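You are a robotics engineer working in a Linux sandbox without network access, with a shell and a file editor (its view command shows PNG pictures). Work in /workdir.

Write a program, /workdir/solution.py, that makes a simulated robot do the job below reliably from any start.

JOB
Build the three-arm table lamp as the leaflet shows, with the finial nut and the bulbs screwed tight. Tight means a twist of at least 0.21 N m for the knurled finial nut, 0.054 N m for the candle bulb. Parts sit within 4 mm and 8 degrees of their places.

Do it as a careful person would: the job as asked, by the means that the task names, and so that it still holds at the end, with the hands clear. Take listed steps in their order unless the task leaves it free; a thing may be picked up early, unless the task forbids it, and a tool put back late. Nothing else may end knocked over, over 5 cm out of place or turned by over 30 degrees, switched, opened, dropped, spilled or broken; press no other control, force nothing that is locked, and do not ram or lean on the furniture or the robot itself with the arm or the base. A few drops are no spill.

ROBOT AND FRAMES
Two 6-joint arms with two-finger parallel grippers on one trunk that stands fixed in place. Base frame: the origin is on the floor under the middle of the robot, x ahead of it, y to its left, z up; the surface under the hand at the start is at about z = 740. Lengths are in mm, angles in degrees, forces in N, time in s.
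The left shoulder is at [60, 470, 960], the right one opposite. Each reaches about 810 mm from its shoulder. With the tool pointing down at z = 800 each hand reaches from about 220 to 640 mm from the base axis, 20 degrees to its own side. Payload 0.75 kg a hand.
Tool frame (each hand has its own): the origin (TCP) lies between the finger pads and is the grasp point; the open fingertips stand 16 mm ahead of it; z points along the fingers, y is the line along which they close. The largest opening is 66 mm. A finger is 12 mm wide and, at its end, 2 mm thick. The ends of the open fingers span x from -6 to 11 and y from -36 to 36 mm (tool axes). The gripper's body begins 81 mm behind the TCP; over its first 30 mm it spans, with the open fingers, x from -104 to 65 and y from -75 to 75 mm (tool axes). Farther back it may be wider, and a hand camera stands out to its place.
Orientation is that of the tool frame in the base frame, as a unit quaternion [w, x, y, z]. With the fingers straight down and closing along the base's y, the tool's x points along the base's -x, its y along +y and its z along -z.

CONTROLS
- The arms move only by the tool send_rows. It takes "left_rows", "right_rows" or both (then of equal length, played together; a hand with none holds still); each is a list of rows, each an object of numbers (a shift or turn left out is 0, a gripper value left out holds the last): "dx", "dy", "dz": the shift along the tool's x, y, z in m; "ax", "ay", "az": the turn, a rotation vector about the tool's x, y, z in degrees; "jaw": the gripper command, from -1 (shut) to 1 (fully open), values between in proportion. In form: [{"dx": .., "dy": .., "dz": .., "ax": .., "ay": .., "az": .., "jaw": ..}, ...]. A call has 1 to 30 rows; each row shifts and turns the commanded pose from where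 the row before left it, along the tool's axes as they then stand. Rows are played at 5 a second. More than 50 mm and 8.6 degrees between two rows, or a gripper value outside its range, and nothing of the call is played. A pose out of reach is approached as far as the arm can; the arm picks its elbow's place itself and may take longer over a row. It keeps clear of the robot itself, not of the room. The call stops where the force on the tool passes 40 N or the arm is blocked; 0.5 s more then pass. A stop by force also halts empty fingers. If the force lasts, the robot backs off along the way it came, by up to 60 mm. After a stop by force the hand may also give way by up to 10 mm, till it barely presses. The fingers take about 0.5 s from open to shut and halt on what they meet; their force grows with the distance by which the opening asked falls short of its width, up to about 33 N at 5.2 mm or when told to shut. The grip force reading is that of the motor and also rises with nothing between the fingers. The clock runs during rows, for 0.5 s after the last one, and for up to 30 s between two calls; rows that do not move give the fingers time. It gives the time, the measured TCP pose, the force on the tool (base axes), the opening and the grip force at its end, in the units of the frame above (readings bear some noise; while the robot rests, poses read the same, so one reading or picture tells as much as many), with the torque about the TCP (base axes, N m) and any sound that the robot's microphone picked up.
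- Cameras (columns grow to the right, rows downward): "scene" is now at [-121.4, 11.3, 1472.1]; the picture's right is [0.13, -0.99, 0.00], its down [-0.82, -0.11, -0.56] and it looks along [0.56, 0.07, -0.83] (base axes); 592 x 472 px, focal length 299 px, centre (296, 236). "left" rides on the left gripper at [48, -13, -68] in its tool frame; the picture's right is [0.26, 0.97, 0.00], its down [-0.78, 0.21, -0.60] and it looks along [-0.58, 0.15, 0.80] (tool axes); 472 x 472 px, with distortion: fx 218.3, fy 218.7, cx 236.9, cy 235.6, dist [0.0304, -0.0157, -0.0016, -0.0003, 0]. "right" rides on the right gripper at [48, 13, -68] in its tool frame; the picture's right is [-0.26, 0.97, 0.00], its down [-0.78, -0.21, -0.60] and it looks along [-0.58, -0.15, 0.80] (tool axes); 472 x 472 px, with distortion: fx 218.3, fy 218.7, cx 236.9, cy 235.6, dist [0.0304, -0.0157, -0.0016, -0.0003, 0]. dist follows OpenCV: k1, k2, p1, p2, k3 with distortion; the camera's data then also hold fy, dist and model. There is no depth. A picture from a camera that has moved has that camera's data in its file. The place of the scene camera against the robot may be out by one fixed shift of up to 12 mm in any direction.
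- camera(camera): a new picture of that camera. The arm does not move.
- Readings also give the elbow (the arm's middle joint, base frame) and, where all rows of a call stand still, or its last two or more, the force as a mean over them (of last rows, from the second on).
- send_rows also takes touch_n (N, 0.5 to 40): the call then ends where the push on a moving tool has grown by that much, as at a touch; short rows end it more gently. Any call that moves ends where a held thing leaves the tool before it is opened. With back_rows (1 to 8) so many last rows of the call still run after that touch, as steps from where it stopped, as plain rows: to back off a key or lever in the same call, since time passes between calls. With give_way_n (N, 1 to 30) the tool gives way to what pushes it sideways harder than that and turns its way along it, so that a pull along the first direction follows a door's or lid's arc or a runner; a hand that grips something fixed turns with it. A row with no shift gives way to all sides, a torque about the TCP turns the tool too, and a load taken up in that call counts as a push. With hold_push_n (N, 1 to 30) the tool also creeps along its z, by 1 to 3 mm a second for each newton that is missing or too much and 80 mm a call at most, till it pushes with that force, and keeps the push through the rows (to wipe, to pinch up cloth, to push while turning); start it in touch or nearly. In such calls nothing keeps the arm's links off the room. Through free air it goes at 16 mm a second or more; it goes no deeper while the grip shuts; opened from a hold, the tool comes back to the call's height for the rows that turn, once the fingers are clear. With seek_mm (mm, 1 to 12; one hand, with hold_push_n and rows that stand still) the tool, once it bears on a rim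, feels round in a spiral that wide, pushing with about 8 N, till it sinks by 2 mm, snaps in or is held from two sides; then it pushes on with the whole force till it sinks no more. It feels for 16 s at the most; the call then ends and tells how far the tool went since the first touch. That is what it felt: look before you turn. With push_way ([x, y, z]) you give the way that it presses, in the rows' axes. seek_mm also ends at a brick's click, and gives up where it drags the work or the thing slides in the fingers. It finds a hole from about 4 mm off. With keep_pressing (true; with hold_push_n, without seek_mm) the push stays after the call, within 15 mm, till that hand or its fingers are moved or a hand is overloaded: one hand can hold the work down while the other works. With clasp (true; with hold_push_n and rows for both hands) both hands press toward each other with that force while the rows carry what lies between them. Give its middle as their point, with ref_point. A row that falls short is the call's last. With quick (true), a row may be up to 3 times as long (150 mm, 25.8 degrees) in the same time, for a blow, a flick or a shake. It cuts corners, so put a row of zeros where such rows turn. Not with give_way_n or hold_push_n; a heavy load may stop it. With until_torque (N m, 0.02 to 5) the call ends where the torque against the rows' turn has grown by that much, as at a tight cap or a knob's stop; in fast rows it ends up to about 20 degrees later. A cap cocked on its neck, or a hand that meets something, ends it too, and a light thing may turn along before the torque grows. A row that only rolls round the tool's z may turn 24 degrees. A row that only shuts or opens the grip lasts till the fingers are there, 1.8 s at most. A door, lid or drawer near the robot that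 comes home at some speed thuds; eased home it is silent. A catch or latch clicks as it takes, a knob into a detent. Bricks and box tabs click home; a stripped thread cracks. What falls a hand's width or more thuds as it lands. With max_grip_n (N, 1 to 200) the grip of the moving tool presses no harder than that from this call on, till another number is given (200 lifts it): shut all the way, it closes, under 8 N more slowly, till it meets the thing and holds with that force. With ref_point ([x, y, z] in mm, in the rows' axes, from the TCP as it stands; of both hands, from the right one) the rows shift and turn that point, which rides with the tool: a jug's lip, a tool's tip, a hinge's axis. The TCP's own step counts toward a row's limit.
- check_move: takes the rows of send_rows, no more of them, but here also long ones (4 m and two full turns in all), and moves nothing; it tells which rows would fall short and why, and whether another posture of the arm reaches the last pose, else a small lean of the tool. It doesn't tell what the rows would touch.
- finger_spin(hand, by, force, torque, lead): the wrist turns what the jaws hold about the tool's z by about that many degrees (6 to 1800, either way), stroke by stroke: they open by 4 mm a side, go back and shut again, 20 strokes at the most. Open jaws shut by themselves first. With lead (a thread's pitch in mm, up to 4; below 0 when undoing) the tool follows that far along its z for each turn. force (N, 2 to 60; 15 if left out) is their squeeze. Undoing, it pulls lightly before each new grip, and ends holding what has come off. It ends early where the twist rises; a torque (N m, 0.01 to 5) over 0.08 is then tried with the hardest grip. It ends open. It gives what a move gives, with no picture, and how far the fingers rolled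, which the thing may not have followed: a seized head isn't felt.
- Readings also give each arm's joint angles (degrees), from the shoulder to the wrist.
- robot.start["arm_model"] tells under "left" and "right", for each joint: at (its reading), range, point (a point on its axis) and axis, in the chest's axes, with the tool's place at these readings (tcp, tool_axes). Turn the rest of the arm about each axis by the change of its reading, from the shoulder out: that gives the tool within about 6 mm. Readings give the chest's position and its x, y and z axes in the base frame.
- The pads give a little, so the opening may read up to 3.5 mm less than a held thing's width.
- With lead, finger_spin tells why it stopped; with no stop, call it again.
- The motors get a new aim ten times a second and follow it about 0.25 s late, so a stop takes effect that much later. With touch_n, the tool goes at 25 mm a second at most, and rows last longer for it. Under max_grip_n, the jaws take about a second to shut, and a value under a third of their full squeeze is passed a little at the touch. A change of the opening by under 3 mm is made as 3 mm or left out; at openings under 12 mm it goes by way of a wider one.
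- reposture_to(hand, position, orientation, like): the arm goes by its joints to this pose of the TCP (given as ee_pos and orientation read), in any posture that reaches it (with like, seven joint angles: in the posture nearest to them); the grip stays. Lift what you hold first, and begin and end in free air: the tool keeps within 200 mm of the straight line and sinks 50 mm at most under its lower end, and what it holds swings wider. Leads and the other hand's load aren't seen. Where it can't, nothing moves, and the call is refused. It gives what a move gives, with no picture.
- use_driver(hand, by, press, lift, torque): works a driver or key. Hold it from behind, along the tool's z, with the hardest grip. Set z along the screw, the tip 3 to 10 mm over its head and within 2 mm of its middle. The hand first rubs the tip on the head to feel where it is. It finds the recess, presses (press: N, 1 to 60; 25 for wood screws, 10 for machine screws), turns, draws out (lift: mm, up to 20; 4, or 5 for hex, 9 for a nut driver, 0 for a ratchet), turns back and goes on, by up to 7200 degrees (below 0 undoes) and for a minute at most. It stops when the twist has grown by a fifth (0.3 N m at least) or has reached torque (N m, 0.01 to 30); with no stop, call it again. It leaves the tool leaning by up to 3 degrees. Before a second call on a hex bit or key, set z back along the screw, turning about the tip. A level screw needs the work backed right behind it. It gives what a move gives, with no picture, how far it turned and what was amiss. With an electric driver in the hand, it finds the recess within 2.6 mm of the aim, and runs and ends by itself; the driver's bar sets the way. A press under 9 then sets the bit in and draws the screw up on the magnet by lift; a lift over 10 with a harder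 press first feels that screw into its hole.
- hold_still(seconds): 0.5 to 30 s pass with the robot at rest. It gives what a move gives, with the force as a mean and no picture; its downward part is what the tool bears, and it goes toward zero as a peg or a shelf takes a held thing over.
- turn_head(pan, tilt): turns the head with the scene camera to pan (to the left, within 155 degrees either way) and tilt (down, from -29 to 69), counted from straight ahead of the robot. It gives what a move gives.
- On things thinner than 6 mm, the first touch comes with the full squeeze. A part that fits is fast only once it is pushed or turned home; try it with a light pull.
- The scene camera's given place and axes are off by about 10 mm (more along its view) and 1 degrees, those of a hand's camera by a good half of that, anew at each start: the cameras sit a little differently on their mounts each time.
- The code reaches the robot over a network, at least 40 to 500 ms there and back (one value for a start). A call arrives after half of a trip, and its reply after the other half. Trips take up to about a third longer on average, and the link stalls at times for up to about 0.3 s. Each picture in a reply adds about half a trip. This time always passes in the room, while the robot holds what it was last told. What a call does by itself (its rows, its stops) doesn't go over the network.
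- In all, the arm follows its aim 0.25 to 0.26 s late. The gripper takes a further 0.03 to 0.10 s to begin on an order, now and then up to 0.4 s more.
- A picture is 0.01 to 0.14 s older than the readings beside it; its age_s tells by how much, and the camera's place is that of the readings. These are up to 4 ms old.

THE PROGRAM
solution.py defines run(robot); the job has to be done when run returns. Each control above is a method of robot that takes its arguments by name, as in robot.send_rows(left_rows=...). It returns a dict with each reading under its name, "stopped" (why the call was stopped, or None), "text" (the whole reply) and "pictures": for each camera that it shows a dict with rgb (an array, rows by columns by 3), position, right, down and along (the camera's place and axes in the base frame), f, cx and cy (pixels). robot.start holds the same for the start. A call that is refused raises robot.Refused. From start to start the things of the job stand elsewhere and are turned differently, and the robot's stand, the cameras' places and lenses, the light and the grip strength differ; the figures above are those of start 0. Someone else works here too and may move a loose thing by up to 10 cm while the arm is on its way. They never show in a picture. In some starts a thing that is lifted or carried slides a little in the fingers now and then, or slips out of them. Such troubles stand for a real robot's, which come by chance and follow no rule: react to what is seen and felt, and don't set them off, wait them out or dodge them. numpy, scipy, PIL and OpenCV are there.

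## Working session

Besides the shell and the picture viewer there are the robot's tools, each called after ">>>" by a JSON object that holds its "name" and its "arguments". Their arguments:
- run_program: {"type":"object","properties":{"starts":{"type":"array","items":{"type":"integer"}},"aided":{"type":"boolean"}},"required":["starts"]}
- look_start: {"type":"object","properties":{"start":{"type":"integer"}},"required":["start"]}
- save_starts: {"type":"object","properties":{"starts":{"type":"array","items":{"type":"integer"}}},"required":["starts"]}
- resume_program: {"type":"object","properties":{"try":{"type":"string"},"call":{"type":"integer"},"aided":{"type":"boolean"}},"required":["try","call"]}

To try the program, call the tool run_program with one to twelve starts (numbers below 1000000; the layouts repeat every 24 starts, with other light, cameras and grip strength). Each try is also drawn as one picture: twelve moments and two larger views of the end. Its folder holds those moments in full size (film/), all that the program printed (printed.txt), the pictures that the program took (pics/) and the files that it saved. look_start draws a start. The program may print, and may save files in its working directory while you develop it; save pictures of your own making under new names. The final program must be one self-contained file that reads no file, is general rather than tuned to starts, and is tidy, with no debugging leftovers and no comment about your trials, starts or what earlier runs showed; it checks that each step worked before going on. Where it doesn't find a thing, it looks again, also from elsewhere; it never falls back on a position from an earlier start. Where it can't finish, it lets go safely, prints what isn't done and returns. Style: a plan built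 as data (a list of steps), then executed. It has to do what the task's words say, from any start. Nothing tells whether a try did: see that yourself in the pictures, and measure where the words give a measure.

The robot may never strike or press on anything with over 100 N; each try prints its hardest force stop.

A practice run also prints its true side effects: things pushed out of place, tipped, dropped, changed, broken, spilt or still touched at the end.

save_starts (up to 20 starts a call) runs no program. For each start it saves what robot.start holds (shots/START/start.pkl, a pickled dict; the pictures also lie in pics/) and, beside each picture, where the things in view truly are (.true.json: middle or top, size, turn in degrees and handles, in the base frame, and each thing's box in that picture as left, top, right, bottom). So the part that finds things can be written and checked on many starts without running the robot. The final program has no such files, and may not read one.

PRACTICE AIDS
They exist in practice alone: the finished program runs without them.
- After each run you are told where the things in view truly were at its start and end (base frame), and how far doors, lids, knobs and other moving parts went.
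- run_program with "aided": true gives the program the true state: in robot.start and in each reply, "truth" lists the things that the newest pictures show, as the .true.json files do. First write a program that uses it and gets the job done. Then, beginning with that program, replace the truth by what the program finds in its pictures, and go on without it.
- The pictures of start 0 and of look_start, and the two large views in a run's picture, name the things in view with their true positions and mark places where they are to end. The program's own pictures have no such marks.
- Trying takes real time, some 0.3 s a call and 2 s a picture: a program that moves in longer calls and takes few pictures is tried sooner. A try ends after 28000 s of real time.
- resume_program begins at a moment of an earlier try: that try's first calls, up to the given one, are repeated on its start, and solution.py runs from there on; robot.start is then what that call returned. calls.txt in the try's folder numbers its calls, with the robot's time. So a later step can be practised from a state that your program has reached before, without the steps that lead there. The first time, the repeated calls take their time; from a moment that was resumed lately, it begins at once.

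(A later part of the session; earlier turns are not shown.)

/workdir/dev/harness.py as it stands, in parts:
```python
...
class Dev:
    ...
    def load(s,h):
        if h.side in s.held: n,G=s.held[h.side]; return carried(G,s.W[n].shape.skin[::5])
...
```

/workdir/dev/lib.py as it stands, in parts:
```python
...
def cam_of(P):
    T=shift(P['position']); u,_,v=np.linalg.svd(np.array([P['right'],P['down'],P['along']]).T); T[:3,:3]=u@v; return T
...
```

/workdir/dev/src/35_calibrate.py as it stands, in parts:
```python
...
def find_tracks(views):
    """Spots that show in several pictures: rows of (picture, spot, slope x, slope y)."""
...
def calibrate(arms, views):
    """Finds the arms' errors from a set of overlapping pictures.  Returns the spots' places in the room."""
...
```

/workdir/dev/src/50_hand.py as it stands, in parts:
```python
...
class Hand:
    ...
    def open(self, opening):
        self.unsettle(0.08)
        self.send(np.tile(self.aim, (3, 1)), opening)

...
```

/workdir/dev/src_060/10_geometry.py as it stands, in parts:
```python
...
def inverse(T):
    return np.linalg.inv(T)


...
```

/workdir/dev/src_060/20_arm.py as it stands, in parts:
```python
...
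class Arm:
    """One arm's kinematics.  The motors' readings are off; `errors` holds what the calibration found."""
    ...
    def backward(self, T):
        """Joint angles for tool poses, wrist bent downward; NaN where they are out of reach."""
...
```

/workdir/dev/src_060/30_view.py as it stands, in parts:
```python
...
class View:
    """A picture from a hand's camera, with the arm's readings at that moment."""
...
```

>>> {"name": "run_program", "arguments": {"starts": [68,69,70,71,72,73,74,75,76,77,78,79], "aided": false}}

```text
start 68: the program ran to its end; ended at 2648 s after 1147 calls; force stops 0; side effects: none; picture: runs/061_start68/film.png
truly, at the start (base frame, mm): lamp foot middle [494.0, 76.0, 829.0], turned 82.0 degrees; brass stem middle [373.0, 30.0, 767.0], turned -90.0 degrees; china bead middle [373.0, 185.0, 764.0], turned -90.0 degrees; lamp hub middle [423.0, 250.0, 762.0], turned -90.0 degrees; hub cover middle [373.0, 108.0, 756.0], turned -90.0 degrees; lamp arm middle [383.0, -112.0, 800.0], turned -90.0 degrees; drip pan middle [393.0, 338.0, 755.0], turned -90.0 degrees; candle sleeve middle [601.0, 258.0, 763.0], turned -89.0 degrees; tulip shade middle [393.0, 424.0, 783.0], turned -90.0 degrees; lamp arm middle [478.0, -112.0, 800.0], turned -90.0 degrees; drip pan middle [488.0, 338.0, 755.0], turned -90.0 degrees; candle sleeve middle [506.0, 187.0, 763.0], turned 3.0 degrees; tulip shade middle [500.0, 489.0, 774.0], turned 57.0 degrees; lamp arm middle [573.0, -112.0, 800.0], turned -90.0 degrees; drip pan middle [583.0, 338.0, 755.0], turned -90.0 degrees; candle sleeve middle [601.0, -34.0, 763.0], turned -2.0 degrees
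truly, at the end (base frame, mm): lamp foot middle [374.0, 45.0, 829.0], turned 85.0 degrees; brass stem middle [373.0, 45.0, 803.0], turned -83.0 degrees; china bead middle [374.0, 45.0, 836.0], turned -11.0 degrees; lamp hub middle [374.0, 45.0, 864.0], turned -79.0 degrees; hub cover middle [374.0, 45.0, 892.0], turned -40.0 degrees; lamp arm middle [385.0, -18.0, 883.0], turned -82.0 degrees; drip pan middle [282.0, 82.0, 895.0], turned -94.0 degrees; tulip shade middle [282.0, 82.0, 927.0], turned -142.0 degrees; lamp arm middle [314.0, 69.0, 883.0], turned 157.0 degrees; drip pan middle [391.0, -54.0, 895.0], turned -3.0 degrees; tulip shade middle [451.0, 110.0, 927.0], turned -174.0 degrees; lamp arm middle [423.0, 87.0, 883.0], turned 41.0 degrees; drip pan middle [450.0, 110.0, 895.0], turned -38.0 degrees; candle sleeve middle [282.0, 83.0, 907.0], turned 24.0 degrees; tulip shade middle [391.0, -54.0, 927.0], turned 127.0 degrees; knurled finial nut middle [374.0, 45.0, 915.0], turned 152.0 degrees
The lamp is built.

start 69: the program ran to its end; ended at 1203 s after 534 calls; force stops 0; side effects: none; picture: runs/061_start69/film.png
truly, at the start (base frame, mm): lamp foot middle [563.0, -50.0, 829.0], turned -90.0 degrees; brass stem middle [455.0, -167.0, 767.0], turned 39.0 degrees; china bead middle [409.0, 124.0, 764.0], turned -173.0 degrees; lamp hub middle [473.0, 100.0, 762.0], turned -90.0 degrees; hub cover middle [423.0, -42.0, 756.0], turned -90.0 degrees; lamp arm middle [433.0, -262.0, 800.0], turned -90.0 degrees; drip pan middle [443.0, 188.0, 755.0], turned -90.0 degrees; candle sleeve middle [423.0, 26.0, 763.0], turned 175.0 degrees; tulip shade middle [473.0, 294.0, 783.0], turned 67.0 degrees; lamp arm middle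 [528.0, -262.0, 800.0], turned -90.0 degrees; drip pan middle [538.0, 188.0, 755.0], turned -90.0 degrees; candle sleeve middle [454.0, -100.0, 763.0], turned -95.0 degrees; tulip shade middle [459.0, 394.0, 774.0], turned 47.0 degrees; lamp arm middle [623.0, -262.0, 800.0], turned -90.0 degrees; drip pan middle [633.0, 188.0, 755.0], turned -90.0 degrees; candle sleeve middle [531.0, -152.0, 763.0], turned 159.0 degrees
truly, at the end (base frame, mm): lamp foot middle [563.0, -50.0, 829.0], turned -90.0 degrees; brass stem middle [564.0, -49.0, 803.0], turned 110.0 degrees; china bead middle [564.0, -50.0, 836.0], turned 160.0 degrees; lamp hub middle [473.0, 100.0, 762.0], turned -90.0 degrees; hub cover middle [413.0, -248.0, 773.0], turned -90.0 degrees; lamp arm middle [433.0, -262.0, 800.0], turned -90.0 degrees; drip pan middle [443.0, 188.0, 755.0], turned -90.0 degrees; candle sleeve middle [423.0, 26.0, 763.0], turned 175.0 degrees; tulip shade middle [473.0, 294.0, 783.0], turned 67.0 degrees; lamp arm middle [528.0, -262.0, 800.0], turned -90.0 degrees; drip pan middle [538.0, 188.0, 755.0], turned -90.0 degrees; candle sleeve middle [455.0, -98.0, 763.0], turned -98.0 degrees; tulip shade middle [459.0, 394.0, 774.0], turned 47.0 degrees; lamp arm middle [623.0, -262.0, 800.0], turned -90.0 degrees; drip pan middle [633.0, 188.0, 755.0], turned -90.0 degrees; candle sleeve middle [531.0, -152.0, 763.0], turned 159.0 degrees
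At draw_foot - the right hand was stopped: stopped in row 15 (right hand): the held thing left the tool; the commanded pose is now the measured one
At draw_foot - the right hand was stopped: stopped in row 14 (right hand): the held thing left the tool; the commanded pose is now the measured one
At draw_foot - the cover isn't to be found
At draw_foot - the cover isn't to be found
At draw_foot - the cover isn't to be found
At draw_foot - the cover isn't to be found
At draw_foot - the cover isn't to be found
At draw_foot - the cover isn't to be found
Not done: draw_foot; make_room; mount hub; mount arm 1; mount arm 2; mount arm 3; face_arms; mount cover; mount nut; tighten nut; mount pan 1; mount pan 2; mount pan 3; mount sleeve 1; mount sleeve 2; mount sleeve 3; mount bulb 1; tighten bulb; mount bulb 2; tighten bulb; mount bulb 3; tighten bulb; mount shade 1; mount shade 2; mount shade 3; finish

start 70: the program ran to its end; ended at 2520 s after 1064 calls; force stops 0; side effects: none; picture: runs/061_start70/film.png
truly, at the start (base frame, mm): lamp foot middle [471.0, -54.0, 829.0], turned -91.0 degrees; brass stem middle [423.0, -169.0, 767.0], turned 74.0 degrees; china bead middle [333.0, 34.0, 764.0], turned -91.0 degrees; lamp hub middle [412.0, 75.0, 762.0], turned 48.0 degrees; hub cover middle [350.0, -43.0, 756.0], turned -85.0 degrees; lamp arm middle [337.0, -264.0, 800.0], turned -91.0 degrees; drip pan middle [357.0, 186.0, 755.0], turned -91.0 degrees; candle sleeve middle [489.0, 87.0, 763.0], turned -5.0 degrees; tulip shade middle [361.0, 407.0, 774.0], turned -96.0 degrees; lamp arm middle [432.0, -266.0, 800.0], turned -91.0 degrees; drip pan middle [452.0, 184.0, 755.0], turned -91.0 degrees; candle sleeve middle [560.0, 41.0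, 763.0], turned 14.0 degrees; tulip shade middle [641.0, 209.0, 783.0], turned 9.0 degrees; lamp arm middle [527.0, -268.0, 800.0], turned -91.0 degrees; drip pan middle [547.0, 182.0, 755.0], turned -91.0 degrees; candle sleeve middle [479.0, -232.0, 763.0], turned -109.0 degrees
truly, at the end (base frame, mm): lamp foot middle [347.0, -60.0, 829.0], turned -89.0 degrees; brass stem middle [348.0, -60.0, 803.0], turned -143.0 degrees; china bead middle [348.0, -60.0, 836.0], turned -127.0 degrees; lamp hub middle [348.0, -60.0, 864.0], turned 79.0 degrees; hub cover middle [348.0, -60.0, 892.0], turned -92.0 degrees; lamp arm middle [360.0, 3.0, 883.0], turned 78.0 degrees; drip pan middle [424.0, -127.0, 895.0], turned 38.0 degrees; candle sleeve middle [367.0, 38.0, 907.0], turned 172.0 degrees; tulip shade middle [367.0, 39.0, 927.0], turned 110.0 degrees; lamp arm middle [396.0, -103.0, 883.0], turned -41.0 degrees; drip pan middle [367.0, 38.0, 895.0], turned 179.0 degrees; tulip shade middle [425.0, -127.0, 927.0], turned 28.0 degrees; lamp arm middle [286.0, -79.0, 883.0], turned -165.0 degrees; drip pan middle [252.0, -87.0, 895.0], turned -157.0 degrees; tulip shade middle [251.0, -86.0, 927.0], turned -120.0 degrees; knurled finial nut middle [347.0, -60.0, 915.0], turned -151.0 degrees
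The lamp is built.

start 71: the program ran to its end; ended at 2828 s after 1371 calls; force stops 0; side effects: none; picture: runs/061_start71/film.png
truly, at the start (base frame, mm): lamp foot middle [483.0, -103.0, 829.0], turned 2.0 degrees; brass stem middle [359.0, -192.0, 767.0], turned 175.0 degrees; china bead middle [373.0, -15.0, 764.0], turned -90.0 degrees; lamp hub middle [423.0, 50.0, 762.0], turned -90.0 degrees; hub cover middle [361.0, -117.0, 756.0], turned 41.0 degrees; lamp arm middle [383.0, -312.0, 800.0], turned -90.0 degrees; drip pan middle [393.0, 138.0, 755.0], turned -90.0 degrees; candle sleeve middle [364.0, 61.0, 763.0], turned 100.0 degrees; tulip shade middle [587.0, 236.0, 783.0], turned 5.0 degrees; lamp arm middle [478.0, -312.0, 800.0], turned -90.0 degrees; drip pan middle [488.0, 138.0, 755.0], turned -90.0 degrees; candle sleeve middle [608.0, -20.0, 763.0], turned -90.0 degrees; tulip shade middle [674.0, 231.0, 783.0], turned 21.0 degrees; lamp arm middle [573.0, -312.0, 800.0], turned -90.0 degrees; drip pan middle [583.0, 138.0, 755.0], turned -90.0 degrees; candle sleeve middle [503.0, -204.0, 763.0], turned -104.0 degrees
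truly, at the end (base frame, mm): lamp foot middle [389.0, -158.0, 829.0], turned -2.0 degrees; brass stem middle [389.0, -158.0, 803.0], turned 2.0 degrees; china bead middle [389.0, -157.0, 836.0], turned -92.0 degrees; lamp hub middle [389.0, -157.0, 864.0], turned -22.0 degrees; hub cover middle [389.0, -157.0, 892.0], turned 138.0 degrees; lamp arm middle [447.0, -184.0, 883.0], turned -26.0 degrees; drip pan middle [479.0, -200.0, 895.0], turned -7.0 degrees; tulip shade middle [479.0, -200.0, 927.0], turned -25.0 degrees; lamp arm middle [337.0, -196.0, 883.0], turned -143.0 degrees; drip pan middle [309.0, -217.0, 895.0], turned 148.0 degrees; tulip shade middle [380.0, -60.0, 927.0], turned -13.0 degrees; lamp arm middle [382.0, -93.0, 883.0], turned 95.0 degrees; drip pan middle [379.0, -59.0, 895.0], turned -176.0 degrees; candle sleeve middle [379.0, -58.0, 907.0], turned -160.0 degrees; tulip shade middle [309.0, -216.0, 927.0], turned 55.0 degrees; knurled finial nut middle [389.0, -158.0, 915.0], turned 113.0 degrees
At mount arm 3 - the arm won't go on
The lamp is built.

start 72: the program ran to its end; ended at 3117 s after 1462 calls; force stops 0; side effects: none; picture: runs/061_start72/film.png
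truly, at the start (base frame, mm): lamp foot middle [513.0, -50.0, 829.0], turned -90.0 degrees; brass stem middle [365.0, -169.0, 767.0], turned 66.0 degrees; china bead middle [400.0, 21.0, 764.0], turned -114.0 degrees; lamp hub middle [423.0, 100.0, 762.0], turned -90.0 degrees; hub cover middle [373.0, -42.0, 756.0], turned -90.0 degrees; lamp arm middle [383.0, -262.0, 800.0], turned -90.0 degrees; drip pan middle [329.0, 180.0, 755.0], turned 77.0 degrees; candle sleeve middle [541.0, 77.0, 763.0], turned 12.0 degrees; tulip shade middle [408.0, 246.0, 783.0], turned 79.0 degrees; lamp arm middle [478.0, -262.0, 800.0], turned -90.0 degrees; drip pan middle [488.0, 188.0, 755.0], turned -90.0 degrees; candle sleeve middle [488.0, 91.0, 763.0], turned 56.0 degrees; tulip shade middle [380.0, 382.0, 774.0], turned -44.0 degrees; lamp arm middle [573.0, -262.0, 800.0], turned -90.0 degrees; drip pan middle [583.0, 188.0, 755.0], turned -90.0 degrees; candle sleeve middle [543.0, -159.0, 763.0], turned -45.0 degrees
truly, at the end (base frame, mm): lamp foot middle [379.0, -124.0, 829.0], turned -92.0 degrees; brass stem middle [378.0, -124.0, 803.0], turned 114.0 degrees; china bead middle [379.0, -124.0, 836.0], turned 27.0 degrees; lamp hub middle [379.0, -124.0, 864.0], turned -140.0 degrees; hub cover middle [379.0, -124.0, 892.0], turned 105.0 degrees; lamp arm middle [368.0, -61.0, 883.0], turned 100.0 degrees; drip pan middle [475.0, -150.0, 895.0], turned 75.0 degrees; tulip shade middle [300.0, -182.0, 927.0], turned -48.0 degrees; lamp arm middle [440.0, -142.0, 883.0], turned -15.0 degrees; drip pan middle [361.0, -25.0, 895.0], turned -122.0 degrees; tulip shade middle [362.0, -25.0, 927.0], turned -128.0 degrees; lamp arm middle [327.0, -163.0, 883.0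], turned -144.0 degrees; drip pan middle [299.0, -183.0, 895.0], turned -154.0 degrees; tulip shade middle [475.0, -149.0, 927.0], turned -66.0 degrees; knurled finial nut middle [379.0, -124.0, 915.0], turned -110.0 degrees; candle bulb middle [362.0, -25.0, 943.0], turned -79.0 degrees
At mount stem - the stem isn't where it was
At mount bead - the bead sits badly in the fingers
The lamp is built.

start 73: the program ran to its end; ended at 2537 s after 1166 calls; force stops 0; side effects: none; picture: runs/061_start73/film.png
truly, at the start (base frame, mm): lamp foot middle [460.0, -110.0, 829.0], turned -89.0 degrees; brass stem middle [457.0, -228.0, 767.0], turned 123.0 degrees; china bead middle [319.0, -27.0, 764.0], turned -89.0 degrees; lamp hub middle [349.0, 50.0, 762.0], turned -20.0 degrees; hub cover middle [312.0, -97.0, 756.0], turned 12.0 degrees; lamp arm middle [334.0, -324.0, 800.0], turned -89.0 degrees; drip pan middle [311.0, 137.0, 755.0], turned -171.0 degrees; candle sleeve middle [458.0, 40.0, 763.0], turned -89.0 degrees; tulip shade middle [334.0, 212.0, 783.0], turned -89.0 degrees; lamp arm middle [429.0, -322.0, 800.0], turned -89.0 degrees; drip pan middle [431.0, 128.0, 755.0], turned -89.0 degrees; candle sleeve middle [554.0, -28.0, 763.0], turned -89.0 degrees; tulip shade middle [334.0, 322.0, 774.0], turned 47.0 degrees; lamp arm middle [524.0, -321.0, 800.0], turned -89.0 degrees; drip pan middle [526.0, 130.0, 755.0], turned -89.0 degrees; candle sleeve middle [337.0, -193.0, 763.0], turned -79.0 degrees
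truly, at the end (base frame, mm): lamp foot middle [338.0, -45.0, 829.0], turned -89.0 degrees; brass stem middle [337.0, -45.0, 803.0], turned 45.0 degrees; china bead middle [338.0, -44.0, 836.0], turned 51.0 degrees; lamp hub middle [337.0, -44.0, 864.0], turned -40.0 degrees; hub cover middle [338.0, -44.0, 892.0], turned -152.0 degrees; lamp arm middle [351.0, 19.0, 883.0], turned 76.0 degrees; drip pan middle [242.0, -77.0, 895.0], turned 168.0 degrees; tulip shade middle [241.0, -77.0, 927.0], turned 119.0 degrees; lamp arm middle [277.0, -65.0, 883.0], turned -161.0 degrees; drip pan middle [413.0, -110.0, 895.0], turned -50.0 degrees; tulip shade middle [415.0, -110.0, 927.0], turned 66.0 degrees; lamp arm middle [386.0, -86.0, 883.0], turned -42.0 degrees; drip pan middle [360.0, 53.0, 895.0], turned 88.0 degrees; tulip shade middle [361.0, 52.0, 927.0], turned 156.0 degrees; knurled finial nut middle [338.0, -45.0, 915.0], turned -121.0 degrees; candle bulb middle [243.0, -77.0, 943.0], turned -87.0 degrees
At mount stem - the right hand was stopped: stopped in row 5 (right hand): the held thing left the tool; the commanded pose is now the measured one
At mount bead - the right hand was stopped: stopped in row 12 (right hand): the held thing left the tool; the commanded pose is now the measured one
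At mount pan 2 - the left hand was stopped: stopped in row 12 (left hand): the held thing left the tool; the commanded pose is now the measured one
The lamp is built.

start 74: the program ran to its end; ended at 2596 s after 1062 calls; force stops 0; side effects: none; picture: runs/061_start74/film.png
truly, at the start (base frame, mm): lamp foot middle [470.0, -99.0, 829.0], turned -90.0 degrees; brass stem middle [482.0, -212.0, 767.0], turned -106.0 degrees; china bead middle [330.0, -14.0, 764.0], turned -90.0 degrees; lamp hub middle [444.0, 47.0, 762.0], turned 124.0 degrees; hub cover middle [330.0, -91.0, 756.0], turned -90.0 degrees; lamp arm middle [339.0, -311.0, 800.0], turned -90.0 degrees; drip pan middle [351.0, 139.0, 755.0], turned -90.0 degrees; candle sleeve middle [566.0, 73.0, 763.0], turned 70.0 degrees; tulip shade middle [387.0, 230.0, 783.0], turned 9.0 degrees; lamp arm middle [434.0, -311.0, 800.0], turned -90.0 degrees; drip pan middle [446.0, 139.0, 755.0], turned -90.0 degrees; candle sleeve middle [363.0, 77.0, 763.0], turned 13.0 degrees; tulip shade middle [464.0, 364.0, 774.0], turned 20.0 degrees; lamp arm middle [529.0, -311.0, 800.0], turned -90.0 degrees; drip pan middle [541.0, 139.0, 755.0], turned -90.0 degrees; candle sleeve middle [320.0, -166.0, 763.0], turned 0.0 degrees
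truly, at the end (base frame, mm): lamp foot middle [352.0, -130.0, 829.0], turned -86.0 degrees; brass stem middle [352.0, -129.0, 803.0], turned 33.0 degrees; china bead middle [352.0, -130.0, 836.0], turned -147.0 degrees; lamp hub middle [352.0, -129.0, 864.0], turned -135.0 degrees; hub cover middle [352.0, -129.0, 892.0], turned 21.0 degrees; lamp arm middle [304.0, -172.0, 883.0], turned -139.0 degrees; drip pan middle [448.0, -155.0, 895.0], turned -38.0 degrees; tulip shade middle [279.0, -197.0, 927.0], turned 13.0 degrees; lamp arm middle [414.0, -146.0, 883.0], turned -15.0 degrees; drip pan middle [327.0, -33.0, 895.0], turned 19.0 degrees; tulip shade middle [327.0, -33.0, 927.0], turned -97.0 degrees; lamp arm middle [336.0, -66.0, 883.0], turned 105.0 degrees; drip pan middle [278.0, -196.0, 895.0], turned -64.0 degrees; tulip shade middle [448.0, -154.0, 927.0], turned 15.0 degrees; knurled finial nut middle [352.0, -130.0, 915.0], turned -108.0 degrees; candle bulb middle [449.0, -155.0, 943.0], turned -102.0 degrees
The lamp is built.

start 75: the program ran to its end; ended at 2912 s after 1283 calls; force stops 0; side effects: none; picture: runs/061_start75/film.png
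truly, at the start (base frame, mm): lamp foot middle [534.0, -45.0, 829.0], turned -91.0 degrees; brass stem middle [403.0, -163.0, 767.0], turned -8.0 degrees; china bead middle [396.0, 43.0, 764.0], turned -91.0 degrees; lamp hub middle [447.0, 107.0, 762.0], turned -91.0 degrees; hub cover middle [395.0, -34.0, 756.0], turned -91.0 degrees; lamp arm middle [400.0, -254.0, 800.0], turned -91.0 degrees; drip pan middle [358.0, 185.0, 755.0], turned -66.0 degrees; candle sleeve middle [537.0, 105.0, 763.0], turned -91.0 degrees; tulip shade middle [367.0, 292.0, 783.0], turned 155.0 degrees; lamp arm middle [495.0, -256.0, 800.0], turned -91.0 degrees; drip pan middle [514.0, 194.0, 755.0], turned -91.0 degrees; candle sleeve middle [631.0, 33.0, 763.0], turned -91.0 degrees; tulip shade middle [487.0, 392.0, 767.0], turned -3.0 degrees; lamp arm middle [590.0, -258.0, 800.0], turned -91.0 degrees; drip pan middle [594.0, 190.0, 755.0], turned -99.0 degrees; candle sleeve middle [537.0, -151.0, 763.0], turned -148.0 degrees
truly, at the end (base frame, mm): lamp foot middle [323.0, -8.0, 826.0], turned -106.0 degrees; brass stem middle [328.0, -8.0, 801.0], turned 30.0 degrees; china bead middle [322.0, -8.0, 833.0], turned -73.0 degrees; lamp hub middle [317.0, -8.0, 860.0], turned 175.0 degrees; hub cover middle [312.0, -8.0, 888.0], turned -171.0 degrees; lamp arm middle [350.0, 45.0, 886.0], turned 55.0 degrees; drip pan middle [359.0, 185.0, 755.0], turned -66.0 degrees; candle sleeve middle [538.0, 105.0, 763.0], turned -91.0 degrees; tulip shade middle [368.0, 292.0, 783.0], turned 155.0 degrees; lamp arm middle [340.0, -66.0, 885.0], turned -66.0 degrees; drip pan middle [515.0, 194.0, 755.0], turned -91.0 degrees; candle sleeve middle [365.0, 106.0, 763.0],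 turned -82.0 degrees; tulip shade middle [487.0, 392.0, 767.0], turned -3.0 degrees; lamp arm middle [250.0, -2.0, 868.0], turned 175.0 degrees; drip pan middle [595.0, 190.0, 755.0], turned -99.0 degrees; candle sleeve middle [538.0, -151.0, 763.0], turned -148.0 degrees
At mount arm 1 - the fingers didn't close on the arm
At mount arm 2 - the fingers didn't close on the arm
At mount arm 2 - the fingers didn't close on the arm
At mount arm 2 - the fingers didn't close on the arm
At mount arm 2 - the fingers didn't close on the arm
At mount arm 2 - the fingers didn't close on the arm
At mount arm 2 - the right hand was stopped: stopped in row 5 (right hand): the held thing left the tool; the commanded pose is now the measured one
At mount arm 2 - the right hand was stopped: stopped in row 10 (right hand): the held thing left the tool; the commanded pose is now the measured one
At tighten nut - the lamp isn't where it was
At tighten nut - the foot isn't to be found
At tighten nut - the foot isn't to be found
At tighten nut - the foot isn't to be found
At tighten nut - the foot isn't to be found
At tighten nut - the foot isn't to be found
At tighten nut - the foot isn't to be found
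At tighten nut - the foot isn't to be found
Not done: tighten nut; mount pan 1; mount pan 2; mount pan 3; mount sleeve 1; mount sleeve 2; mount sleeve 3; mount bulb 1; tighten bulb; mount bulb 2; tighten bulb; mount bulb 3; tighten bulb; mount shade 1; mount shade 2; mount shade 3; finish

start 76: the program ran to its end; ended at 2274 s after 1100 calls; force stops 0; side effects: none; picture: runs/061_start76/film.png
truly, at the start (base frame, mm): lamp foot middle [463.0, -100.0, 829.0], turned -90.0 degrees; brass stem middle [452.0, -204.0, 767.0], turned 79.0 degrees; china bead middle [471.0, 1.0, 764.0], turned 7.0 degrees; lamp hub middle [326.0, 23.0, 762.0], turned 68.0 degrees; hub cover middle [323.0, -92.0, 756.0], turned -90.0 degrees; lamp arm middle [333.0, -312.0, 800.0], turned -90.0 degrees; drip pan middle [343.0, 138.0, 755.0], turned -90.0 degrees; candle sleeve middle [457.0, 72.0, 763.0], turned -89.0 degrees; tulip shade middle [343.0, 224.0, 783.0], turned -90.0 degrees; lamp arm middle [428.0, -312.0, 800.0], turned -90.0 degrees; drip pan middle [438.0, 138.0, 755.0], turned -90.0 degrees; candle sleeve middle [568.0, -64.0, 763.0], turned -95.0 degrees; tulip shade middle [428.0, 346.0, 774.0], turned -139.0 degrees; lamp arm middle [523.0, -312.0, 800.0], turned -90.0 degrees; drip pan middle [533.0, 138.0, 755.0], turned -90.0 degrees; candle sleeve middle [558.0, -185.0, 763.0], turned -90.0 degrees
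truly, at the end (base frame, mm): lamp foot middle [343.0, -130.0, 829.0], turned -85.0 degrees; brass stem middle [342.0, -130.0, 803.0], turned 97.0 degrees; china bead middle [342.0, -130.0, 836.0], turned -42.0 degrees; lamp hub middle [342.0, -130.0, 864.0], turned -8.0 degrees; hub cover middle [343.0, -130.0, 892.0], turned -4.0 degrees; lamp arm middle [406.0, -140.0, 883.0], turned -9.0 degrees; drip pan middle [442.0, -145.0, 895.0], turned -143.0 degrees; tulip shade middle [442.0, -144.0, 927.0], turned -30.0 degrees; lamp arm middle [301.0, -180.0, 883.0], turned -130.0 degrees; drip pan middle [279.0, -207.0, 895.0], turned -44.0 degrees; tulip shade middle [279.0, -207.0, 927.0], turned 134.0 degrees; lamp arm middle [321.0, -69.0, 883.0], turned 108.0 degrees; drip pan middle [310.0, -35.0, 895.0], turned -80.0 degrees; tulip shade middle [310.0, -36.0, 927.0], turned -52.0 degrees; knurled finial nut middle [342.0, -130.0, 915.0], turned 80.0 degrees; candle bulb middle [441.0, -145.0, 943.0], turned -132.0 degrees
The lamp is built.

start 77: the program ran to its end; ended at 2674 s after 1118 calls; force stops 7, the hardest at 42 N; side effects: none; picture: runs/061_start77/film.png
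truly, at the start (base frame, mm): lamp foot middle [513.0, -50.0, 829.0], turned -90.0 degrees; brass stem middle [331.0, 67.0, 767.0], turned 105.0 degrees; china bead middle [403.0, 29.0, 764.0], turned -135.0 degrees; lamp hub middle [423.0, 100.0, 762.0], turned -90.0 degrees; hub cover middle [363.0, -51.0, 756.0], turned 178.0 degrees; lamp arm middle [383.0, -262.0, 800.0], turned -90.0 degrees; drip pan middle [393.0, 188.0, 755.0], turned -90.0 degrees; candle sleeve middle [499.0, 56.0, 763.0], turned 23.0 degrees; tulip shade middle [363.0, 295.0, 783.0], turned -62.0 degrees; lamp arm middle [478.0, -262.0, 800.0], turned -90.0 degrees; drip pan middle [488.0, 188.0, 755.0], turned -90.0 degrees; candle sleeve middle [611.0, -18.0, 763.0], turned 32.0 degrees; tulip shade middle [564.0, 387.0, 767.0], turned -173.0 degrees; lamp arm middle [573.0, -262.0, 800.0], turned -90.0 degrees; drip pan middle [583.0, 188.0, 755.0], turned -90.0 degrees; candle sleeve middle [533.0, -150.0, 763.0], turned 121.0 degrees
truly, at the end (base frame, mm): lamp foot middle [383.0, -126.0, 829.0], turned -82.0 degrees; brass stem middle [383.0, -126.0, 803.0], turned 53.0 degrees; china bead middle [384.0, -126.0, 836.0], turned -132.0 degrees; lamp hub middle [383.0, -125.0, 864.0], turned -136.0 degrees; hub cover middle [384.0, -126.0, 892.0], turned -109.0 degrees; lamp arm middle [367.0, -63.0, 882.0], turned 104.0 degrees; drip pan middle [393.0, 188.0, 755.0], turned -90.0 degrees; candle sleeve middle [499.0, 56.0, 763.0], turned 23.0 degrees; tulip shade middle [363.0, 295.0, 783.0], turned -62.0 degrees; lamp arm middle [446.0, -143.0, 882.0], turned -15.0 degrees; drip pan middle [488.0, 188.0, 755.0], turned -90.0 degrees; candle sleeve middle [417.0, 22.0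, 763.0], turned 1.0 degrees; tulip shade middle [564.0, 387.0, 767.0], turned -173.0 degrees; lamp arm middle [337.0, -171.0, 882.0], turned -136.0 degrees; drip pan middle [583.0, 188.0, 755.0], turned -90.0 degrees; candle sleeve middle [527.0, -251.0, 763.0], turned -81.0 degrees
At mount stem - the arm isn't to be found
At mount stem - the arm isn't to be found
At mount stem - the arm isn't to be found
At mount stem - the stem isn't where it was
At make_room - the right hand was stopped: stopped in row 9 (right hand): the force on the tool passed its limit at 42 N (the readings are from after the stop); the commanded pose is now the measured one
At make_room - the right hand was stopped: stopped in row 8 (right hand): the force on the tool passed its limit at 41 N (the readings are from after the stop); the commanded pose is now the measured one
At make_room - the right hand was stopped: stopped in row 7 (right hand): the force on the tool passed its limit at 42 N (the readings are from after the stop); the commanded pose is now the measured one
At make_room - the right hand was stopped: stopped in row 7 (right hand): the force on the tool passed its limit at 40 N (the readings are from after the stop); the commanded pose is now the measured one
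At make_room - the right hand was stopped: stopped in row 6 (right hand): the force on the tool passed its limit at 40 N (the readings are from after the stop); the commanded pose is now the measured one
At make_room - the right hand was stopped: stopped in row 8 (right hand): the force on the tool passed its limit at 42 N (the readings are from after the stop); the commanded pose is now the measured one
At make_room - the right hand was stopped: stopped in row 9 (right hand): the force on the tool passed its limit at 40 N (the readings are from after the stop); the commanded pose is now the measured one
At mount nut - the nut isn't where it was
At mount nut - the nut isn't to be found
At mount nut - the nut isn't to be found
At mount nut - the nut isn't to be found
At mount nut - the nut isn't to be found
At mount nut - the nut isn't to be found
At mount nut - the nut isn't to be found
At mount nut - the nut isn't to be found
Not done: mount nut; tighten nut; mount pan 1; mount pan 2; mount pan 3; mount sleeve 1; mount sleeve 2; mount sleeve 3; mount bulb 1; tighten bulb; mount bulb 2; tighten bulb; mount bulb 3; tighten bulb; mount shade 1; mount shade 2; mount shade 3; finish

start 78: the program ran to its end; ended at 1653 s after 639 calls; force stops 0; side effects: none; picture: runs/061_start78/film.png
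truly, at the start (base frame, mm): lamp foot middle [510.0, -60.0, 829.0], turned -89.0 degrees; brass stem middle [594.0, -173.0, 767.0], turned -74.0 degrees; china bead middle [594.0, 105.0, 764.0], turned -173.0 degrees; lamp hub middle [444.0, 51.0, 762.0], turned -2.0 degrees; hub cover middle [370.0, -54.0, 756.0], turned -89.0 degrees; lamp arm middle [383.0, -274.0, 800.0], turned -89.0 degrees; drip pan middle [344.0, 176.0, 755.0], turned 167.0 degrees; candle sleeve middle [537.0, 70.0, 763.0], turned 89.0 degrees; tulip shade middle [386.0, 262.0, 783.0], turned -89.0 degrees; lamp arm middle [478.0, -272.0, 800.0], turned -89.0 degrees; drip pan middle [482.0, 178.0, 755.0], turned -89.0 degrees; candle sleeve middle [609.0, -18.0, 763.0], turned -37.0 degrees; tulip shade middle [575.0, 344.0, 774.0], turned -2.0 degrees; lamp arm middle [573.0, -271.0, 800.0], turned -89.0 degrees; drip pan middle [577.0, 179.0, 755.0], turned -89.0 degrees; candle sleeve middle [427.0, -226.0, 763.0], turned -175.0 degrees
truly, at the end (base frame, mm): lamp foot middle [510.0, -60.0, 829.0], turned -89.0 degrees; brass stem middle [594.0, -173.0, 767.0], turned -74.0 degrees; china bead middle [594.0, 105.0, 764.0], turned -173.0 degrees; lamp hub middle [444.0, 51.0, 762.0], turned -2.0 degrees; hub cover middle [370.0, -54.0, 756.0], turned -89.0 degrees; lamp arm middle [383.0, -274.0, 800.0], turned -89.0 degrees; drip pan middle [344.0, 176.0, 755.0], turned 167.0 degrees; candle sleeve middle [537.0, 70.0, 763.0], turned 89.0 degrees; tulip shade middle [386.0, 262.0, 783.0], turned -89.0 degrees; lamp arm middle [478.0, -272.0, 800.0], turned -89.0 degrees; drip pan middle [482.0, 178.0, 755.0], turned -89.0 degrees; candle sleeve middle [609.0, -18.0, 763.0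], turned -37.0 degrees; tulip shade middle [575.0, 344.0, 774.0], turned -2.0 degrees; lamp arm middle [573.0, -271.0, 800.0], turned -89.0 degrees; drip pan middle [577.0, 179.0, 755.0], turned -89.0 degrees; candle sleeve middle [427.0, -226.0, 763.0], turned -175.0 degrees
At survey - the foot isn't to be found
At mount stem - the arm isn't to be found
At mount stem - the arm isn't to be found
At mount stem - the arm isn't to be found
At mount stem - the arm isn't to be found
At mount stem - the arm isn't to be found
At mount stem - the arm isn't to be found
At mount stem - the arm isn't to be found
At mount stem - the arm isn't to be found
Not done: mount stem; mount bead; draw_foot; make_room; mount hub; mount arm 1; mount arm 2; mount arm 3; face_arms; mount cover; mount nut; tighten nut; mount pan 1; mount pan 2; mount pan 3; mount sleeve 1; mount sleeve 2; mount sleeve 3; mount bulb 1; tighten bulb; mount bulb 2; tighten bulb; mount bulb 3; tighten bulb; mount shade 1; mount shade 2; mount shade 3; finish

start 79: the program ran to its end; ended at 2488 s after 1130 calls; force stops 0; side effects: none; picture: runs/061_start79/film.png
truly, at the start (base frame, mm): lamp foot middle [463.0, 0.0, 829.0], turned -90.0 degrees; brass stem middle [275.0, -95.0, 767.0], turned 164.0 degrees; china bead middle [323.0, 85.0, 764.0], turned -90.0 degrees; lamp hub middle [319.0, 158.0, 762.0], turned -144.0 degrees; hub cover middle [352.0, 7.0, 756.0], turned -179.0 degrees; lamp arm middle [333.0, -212.0, 800.0], turned -90.0 degrees; drip pan middle [343.0, 238.0, 755.0], turned -90.0 degrees; candle sleeve middle [434.0, 141.0, 763.0], turned 61.0 degrees; tulip shade middle [501.0, 429.0, 767.0], turned -176.0 degrees; lamp arm middle [428.0, -212.0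, 800.0], turned -90.0 degrees; drip pan middle [438.0, 238.0, 755.0], turned -90.0 degrees; candle sleeve middle [565.0, -1.0, 763.0], turned 93.0 degrees; tulip shade middle [398.0, 448.0, 774.0], turned 114.0 degrees; lamp arm middle [523.0, -212.0, 800.0], turned -90.0 degrees; drip pan middle [535.0, 227.0, 755.0], turned -79.0 degrees; candle sleeve middle [445.0, -115.0, 763.0], turned 5.0 degrees
truly, at the end (base frame, mm): lamp foot middle [344.0, -40.0, 829.0], turned -97.0 degrees; brass stem middle [345.0, -40.0, 803.0], turned 172.0 degrees; lamp hub middle [345.0, -40.0, 864.0], turned -47.0 degrees; hub cover middle [345.0, -40.0, 892.0], turned -92.0 degrees; lamp arm middle [388.0, -88.0, 883.0], turned -47.0 degrees; drip pan middle [378.0, 54.0, 895.0], turned 124.0 degrees; tulip shade middle [414.0, -113.0, 927.0], turned 123.0 degrees; lamp arm middle [281.0, -52.0, 883.0], turned -171.0 degrees; drip pan middle [413.0, -114.0, 895.0], turned -132.0 degrees; candle sleeve middle [377.0, 54.0, 907.0], turned 31.0 degrees; tulip shade middle [247.0, -57.0, 927.0], turned 61.0 degrees; lamp arm middle [365.0, 21.0, 883.0], turned 70.0 degrees; drip pan middle [247.0, -57.0, 895.0], turned -172.0 degrees; tulip shade middle [378.0, 53.0, 927.0], turned -31.0 degrees; knurled finial nut middle [344.0, -40.0, 915.0], turned -111.0 degrees; candle bulb middle [412.0, -114.0, 943.0], turned -54.0 degrees
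At mount bead - the bead isn't where it was
The lamp is built.
```

```bash
cd /workdir/runs; cp /workdir/solution.py /workdir/dev/solution_061.py; cp -r /workdir/dev/src /workdir/dev/src_061; ls 061_start78 061_start78/pics | head -70; ls 061_start78/pics | wc -l; cat 061_start78/pics/002_left.json; head -8 061_start78/calls.txt | cut -c1-200; df -h /workdir | tail -1
```

```text
061_start78:
calls.txt
film
film.png
pics
printed.txt
solution.py

061_start78/pics:
000_left.json
000_left.png
000_right.json
000_right.png
000_scene.json
000_scene.png
003_left.json
003_left.png
006_right.json
006_right.png
008_left.json
008_left.png
011_right.json
011_right.png
013_left.json
013_left.png
015_right.json
015_right.png
018_left.json
018_left.png
021_right.json
021_right.png
023_left.json
023_left.png
026_right.json
026_right.png
028_left.json
028_left.png
031_right.json
031_right.png
033_left.json
033_left.png
036_right.json
036_right.png
038_left.json
038_left.png
041_right.json
041_right.png
043_left.json
043_left.png
046_right.json
046_right.png
048_left.json
048_left.png
051_right.json
051_right.png
053_left.json
053_left.png
056_right.json
056_right.png
058_left.json
058_left.png
061_right.json
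061_right.png
065_left.json
065_left.png
069_right.json
069_right.png
072_left.json
072_left.png
074_right.json
624
1 6.6 s send_rows
2 6.6 s camera
3 13.3 s send_rows
4 13.3 s camera
5 16.9 s send_rows
6 17.0 s camera
7 20.6 s send_rows
8 20.7 s camera
/dev/vda        252G   15G   67G  19% /cat: 061_start78/pics/002_left.json: No such file or directory
```

View /workdir/runs/061_start78/film.png

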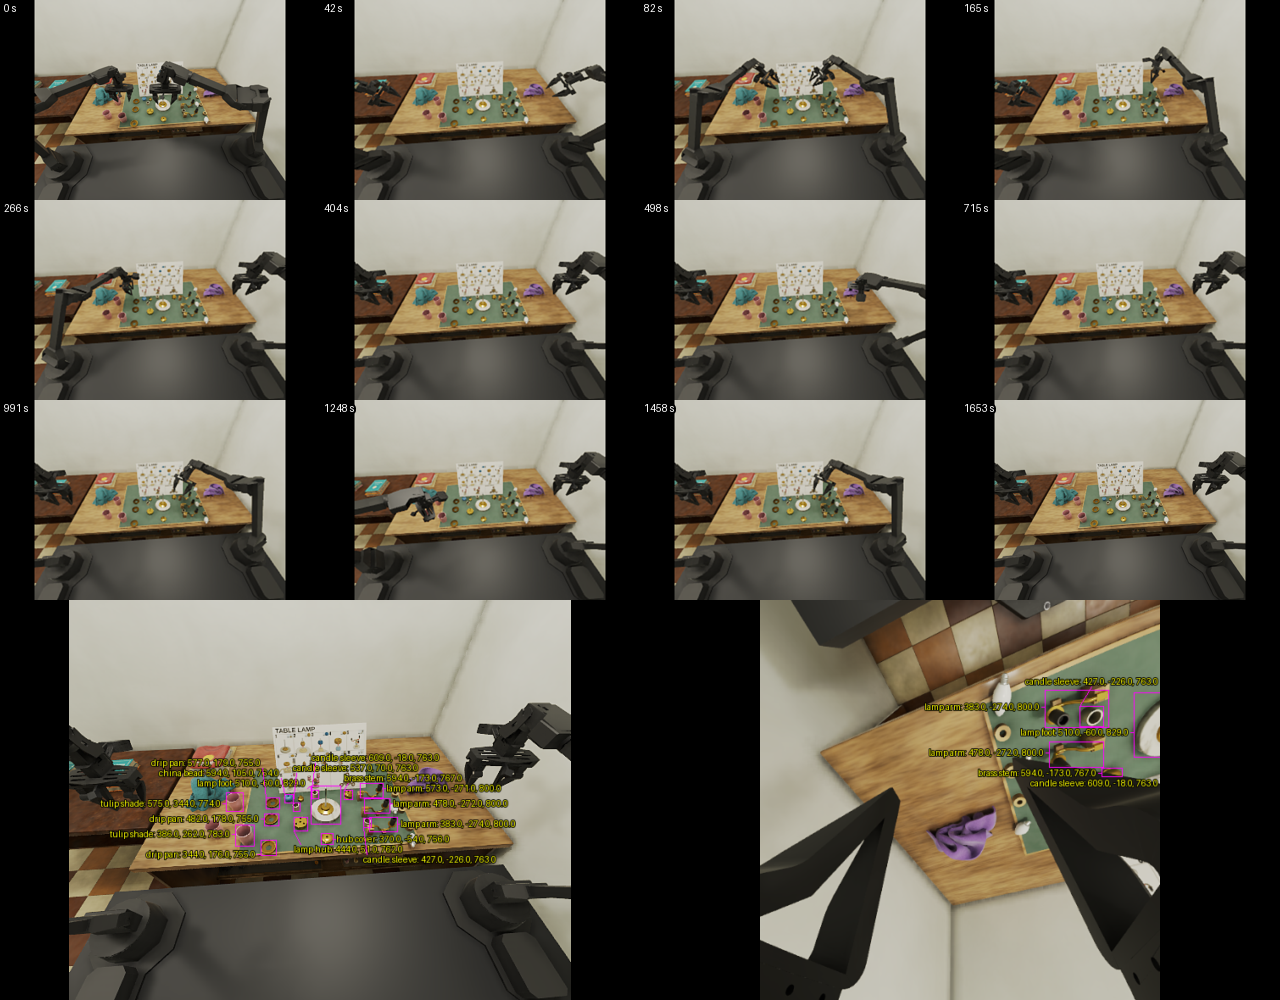

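```bash
cd /workdir/dev; export OPENBLAS_NUM_THREADS=1; cat ../runs/061_start78/pics/003_left.json; echo; ls ../runs/061_start77/pics | head -12; cat >> lib.py <<'E'
def pic_views(run,first=0,count=24,arms=None):
    arms=arms or [Arm('left'),Arm('right')]; V=[]
    fs=sorted([f for f in glob.glob(f'/workdir/runs/{run}/pics/*.json') if 'scene' not in f and 'true' not in f and int(os.path.basename(f).split('_')[0])>first],key=lambda f:int(os.path.basename(f).split('_')[0]))
    for f in fs[:count]:
        P=json.load(open(f)); P['rgb']=np.array(Image.open(glob.glob(f[:-5]+'.*[gG]')[0]).convert('RGB')); a=arms['right' in os.path.basename(f)]
        v=View(a,P,a.backward(cam_of(P)@inverse(a.given_mount)),66.); v.number=int(os.path.basename(f).split('_')[0]); V.append(v)
    return arms,V
E
cat > t32.py <<'E'
from lib import *
for run in sys.argv[1:]:
    arms,V=pic_views(run); t=time.time(); tr=find_tracks(V); P=calibrate(arms,V)
    print(run,len(tr),len(P),np.bincount(tr[:,0].astype(int),minlength=24),f'{time.time()-t:.0f}s'); 
    for a in arms: print('  ',a.errors)
    print('   z',np.percentile(P[:,2],[10,25,50,75]))
E
python3 t32.py 061_start{78,77,75,76,74}
```

```text
{"position": [448.2, 440.5, 1053.8], "right": [0.4801, -0.8717, -0.0985], "down": [-0.8694, -0.4877, 0.0794], "along": [-0.1172, 0.0475, -0.992], "f": 218.3, "cx": 236.9, "cy": 235.6, "fy": 218.7, "dist": [0.0304, -0.0157, -0.0016, -0.0003, 0], "model": "radial", "age_s": 0.029}
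000_left.json
000_left.png
000_right.json
000_right.png
000_scene.json
000_scene.png
003_left.json
003_left.png
006_right.json
006_right.png
008_left.json
008_left.png
061_start78 1863 335 [ 16  14  34  21  36  32  65  93  95 100 201 162 132 141 144 113  84  42 102  91  24  49  37  35] 16s
   [-0.19  0.27 -0.13  0.06  0.41 -1.92  4.87 -5.14 -3.55  0.16  0.51  0.41  0.01 -0.51  0.33 -0.11 -0.35]
   [-0.28 -0.48 -0.21  1.18 -0.46  4.75  5.55  4.95 -3.17  0.05  0.29  0.25  0.03  0.51 -0.35 -0.    0.35]
   z [767.99 797.75 863.66 922.15]
061_start77 2477 432 [  9  10  37  24  17  37 113  71  72  93 269 197 174 146 232 223 124 128 129 126  55  75  55  61] 16s
   [ 1.34 -0.02 -0.4  -4.56 -1.78 -1.93 -4.53 -2.11  7.28 -0.1   0.16  0.15  0.01 -2.48 -0.35  0.32  0.02]
   [ 0.73  0.16 -0.69 -2.21 -1.22 -0.33  4.86 -3.96 -4.89 -0.   -0.29 -0.2   0.11  2.46  0.17 -0.24  0.01]
   z [772.48 803.12 870.29 937.51]
061_start75 2434 433 [ 15  14  36  24  56  36  96  52 125 119 255 210 204 174 215 205  83 112 139 117  41  43  27  36] 16s
   [-0.09 -0.44  0.19 -1.07  0.21  1.87  4.87  0.66  3.95  0.85  0.34  0.22  0.03 -0.43  0.19  0.01  0.01]
   [  0.03  -0.25  -0.09   1.2   -0.84   0.39  15.67  -1.24 -15.33  -0.42  -0.28  -0.19   0.01   0.43  -0.23  -0.08  -0.01]
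   z [770.06 790.82 865.02 941.67]
061_start76 2407 427 [ 20   5  31  34  53  39 126  63  87 110 245 167 147 136 163 177 109 130 131 140  75  72  72  75] 16s
   [ 1.23  0.13 -0.19 -4.87 -1.19  0.47  5.71 -1.46 -4.39 -0.08  0.14  0.1  -0.1  -1.21 -0.23  0.11 -0.14]
   [-0.3   0.05 -0.6   1.8  -1.89 -4.14  8.28  2.95 -4.9  -0.05 -0.08 -0.11  0.21  1.24  0.13 -0.06  0.16]
   z [766.26 784.57 844.34 919.36]
061_start74 1814 327 [  1   9  16  25  19  24  66  76  85  86 151 169 146 131 126 150  73  74  88 103  46  56  32  62] 16s
   [-0.72 -0.03  0.26  0.96  1.83 -0.66 -0.    2.49  5.73  0.32 -0.57 -0.43  0.09  1.93  0.31 -0.28  0.06]
   [-0.62  0.18 -0.13  3.37  0.08 -1.73  9.21  5.93 -5.41 -0.03 -0.25 -0.22  0.01 -1.98 -0.42  0.16 -0.04]
   z [767.93 786.89 858.43 946.  ]
```

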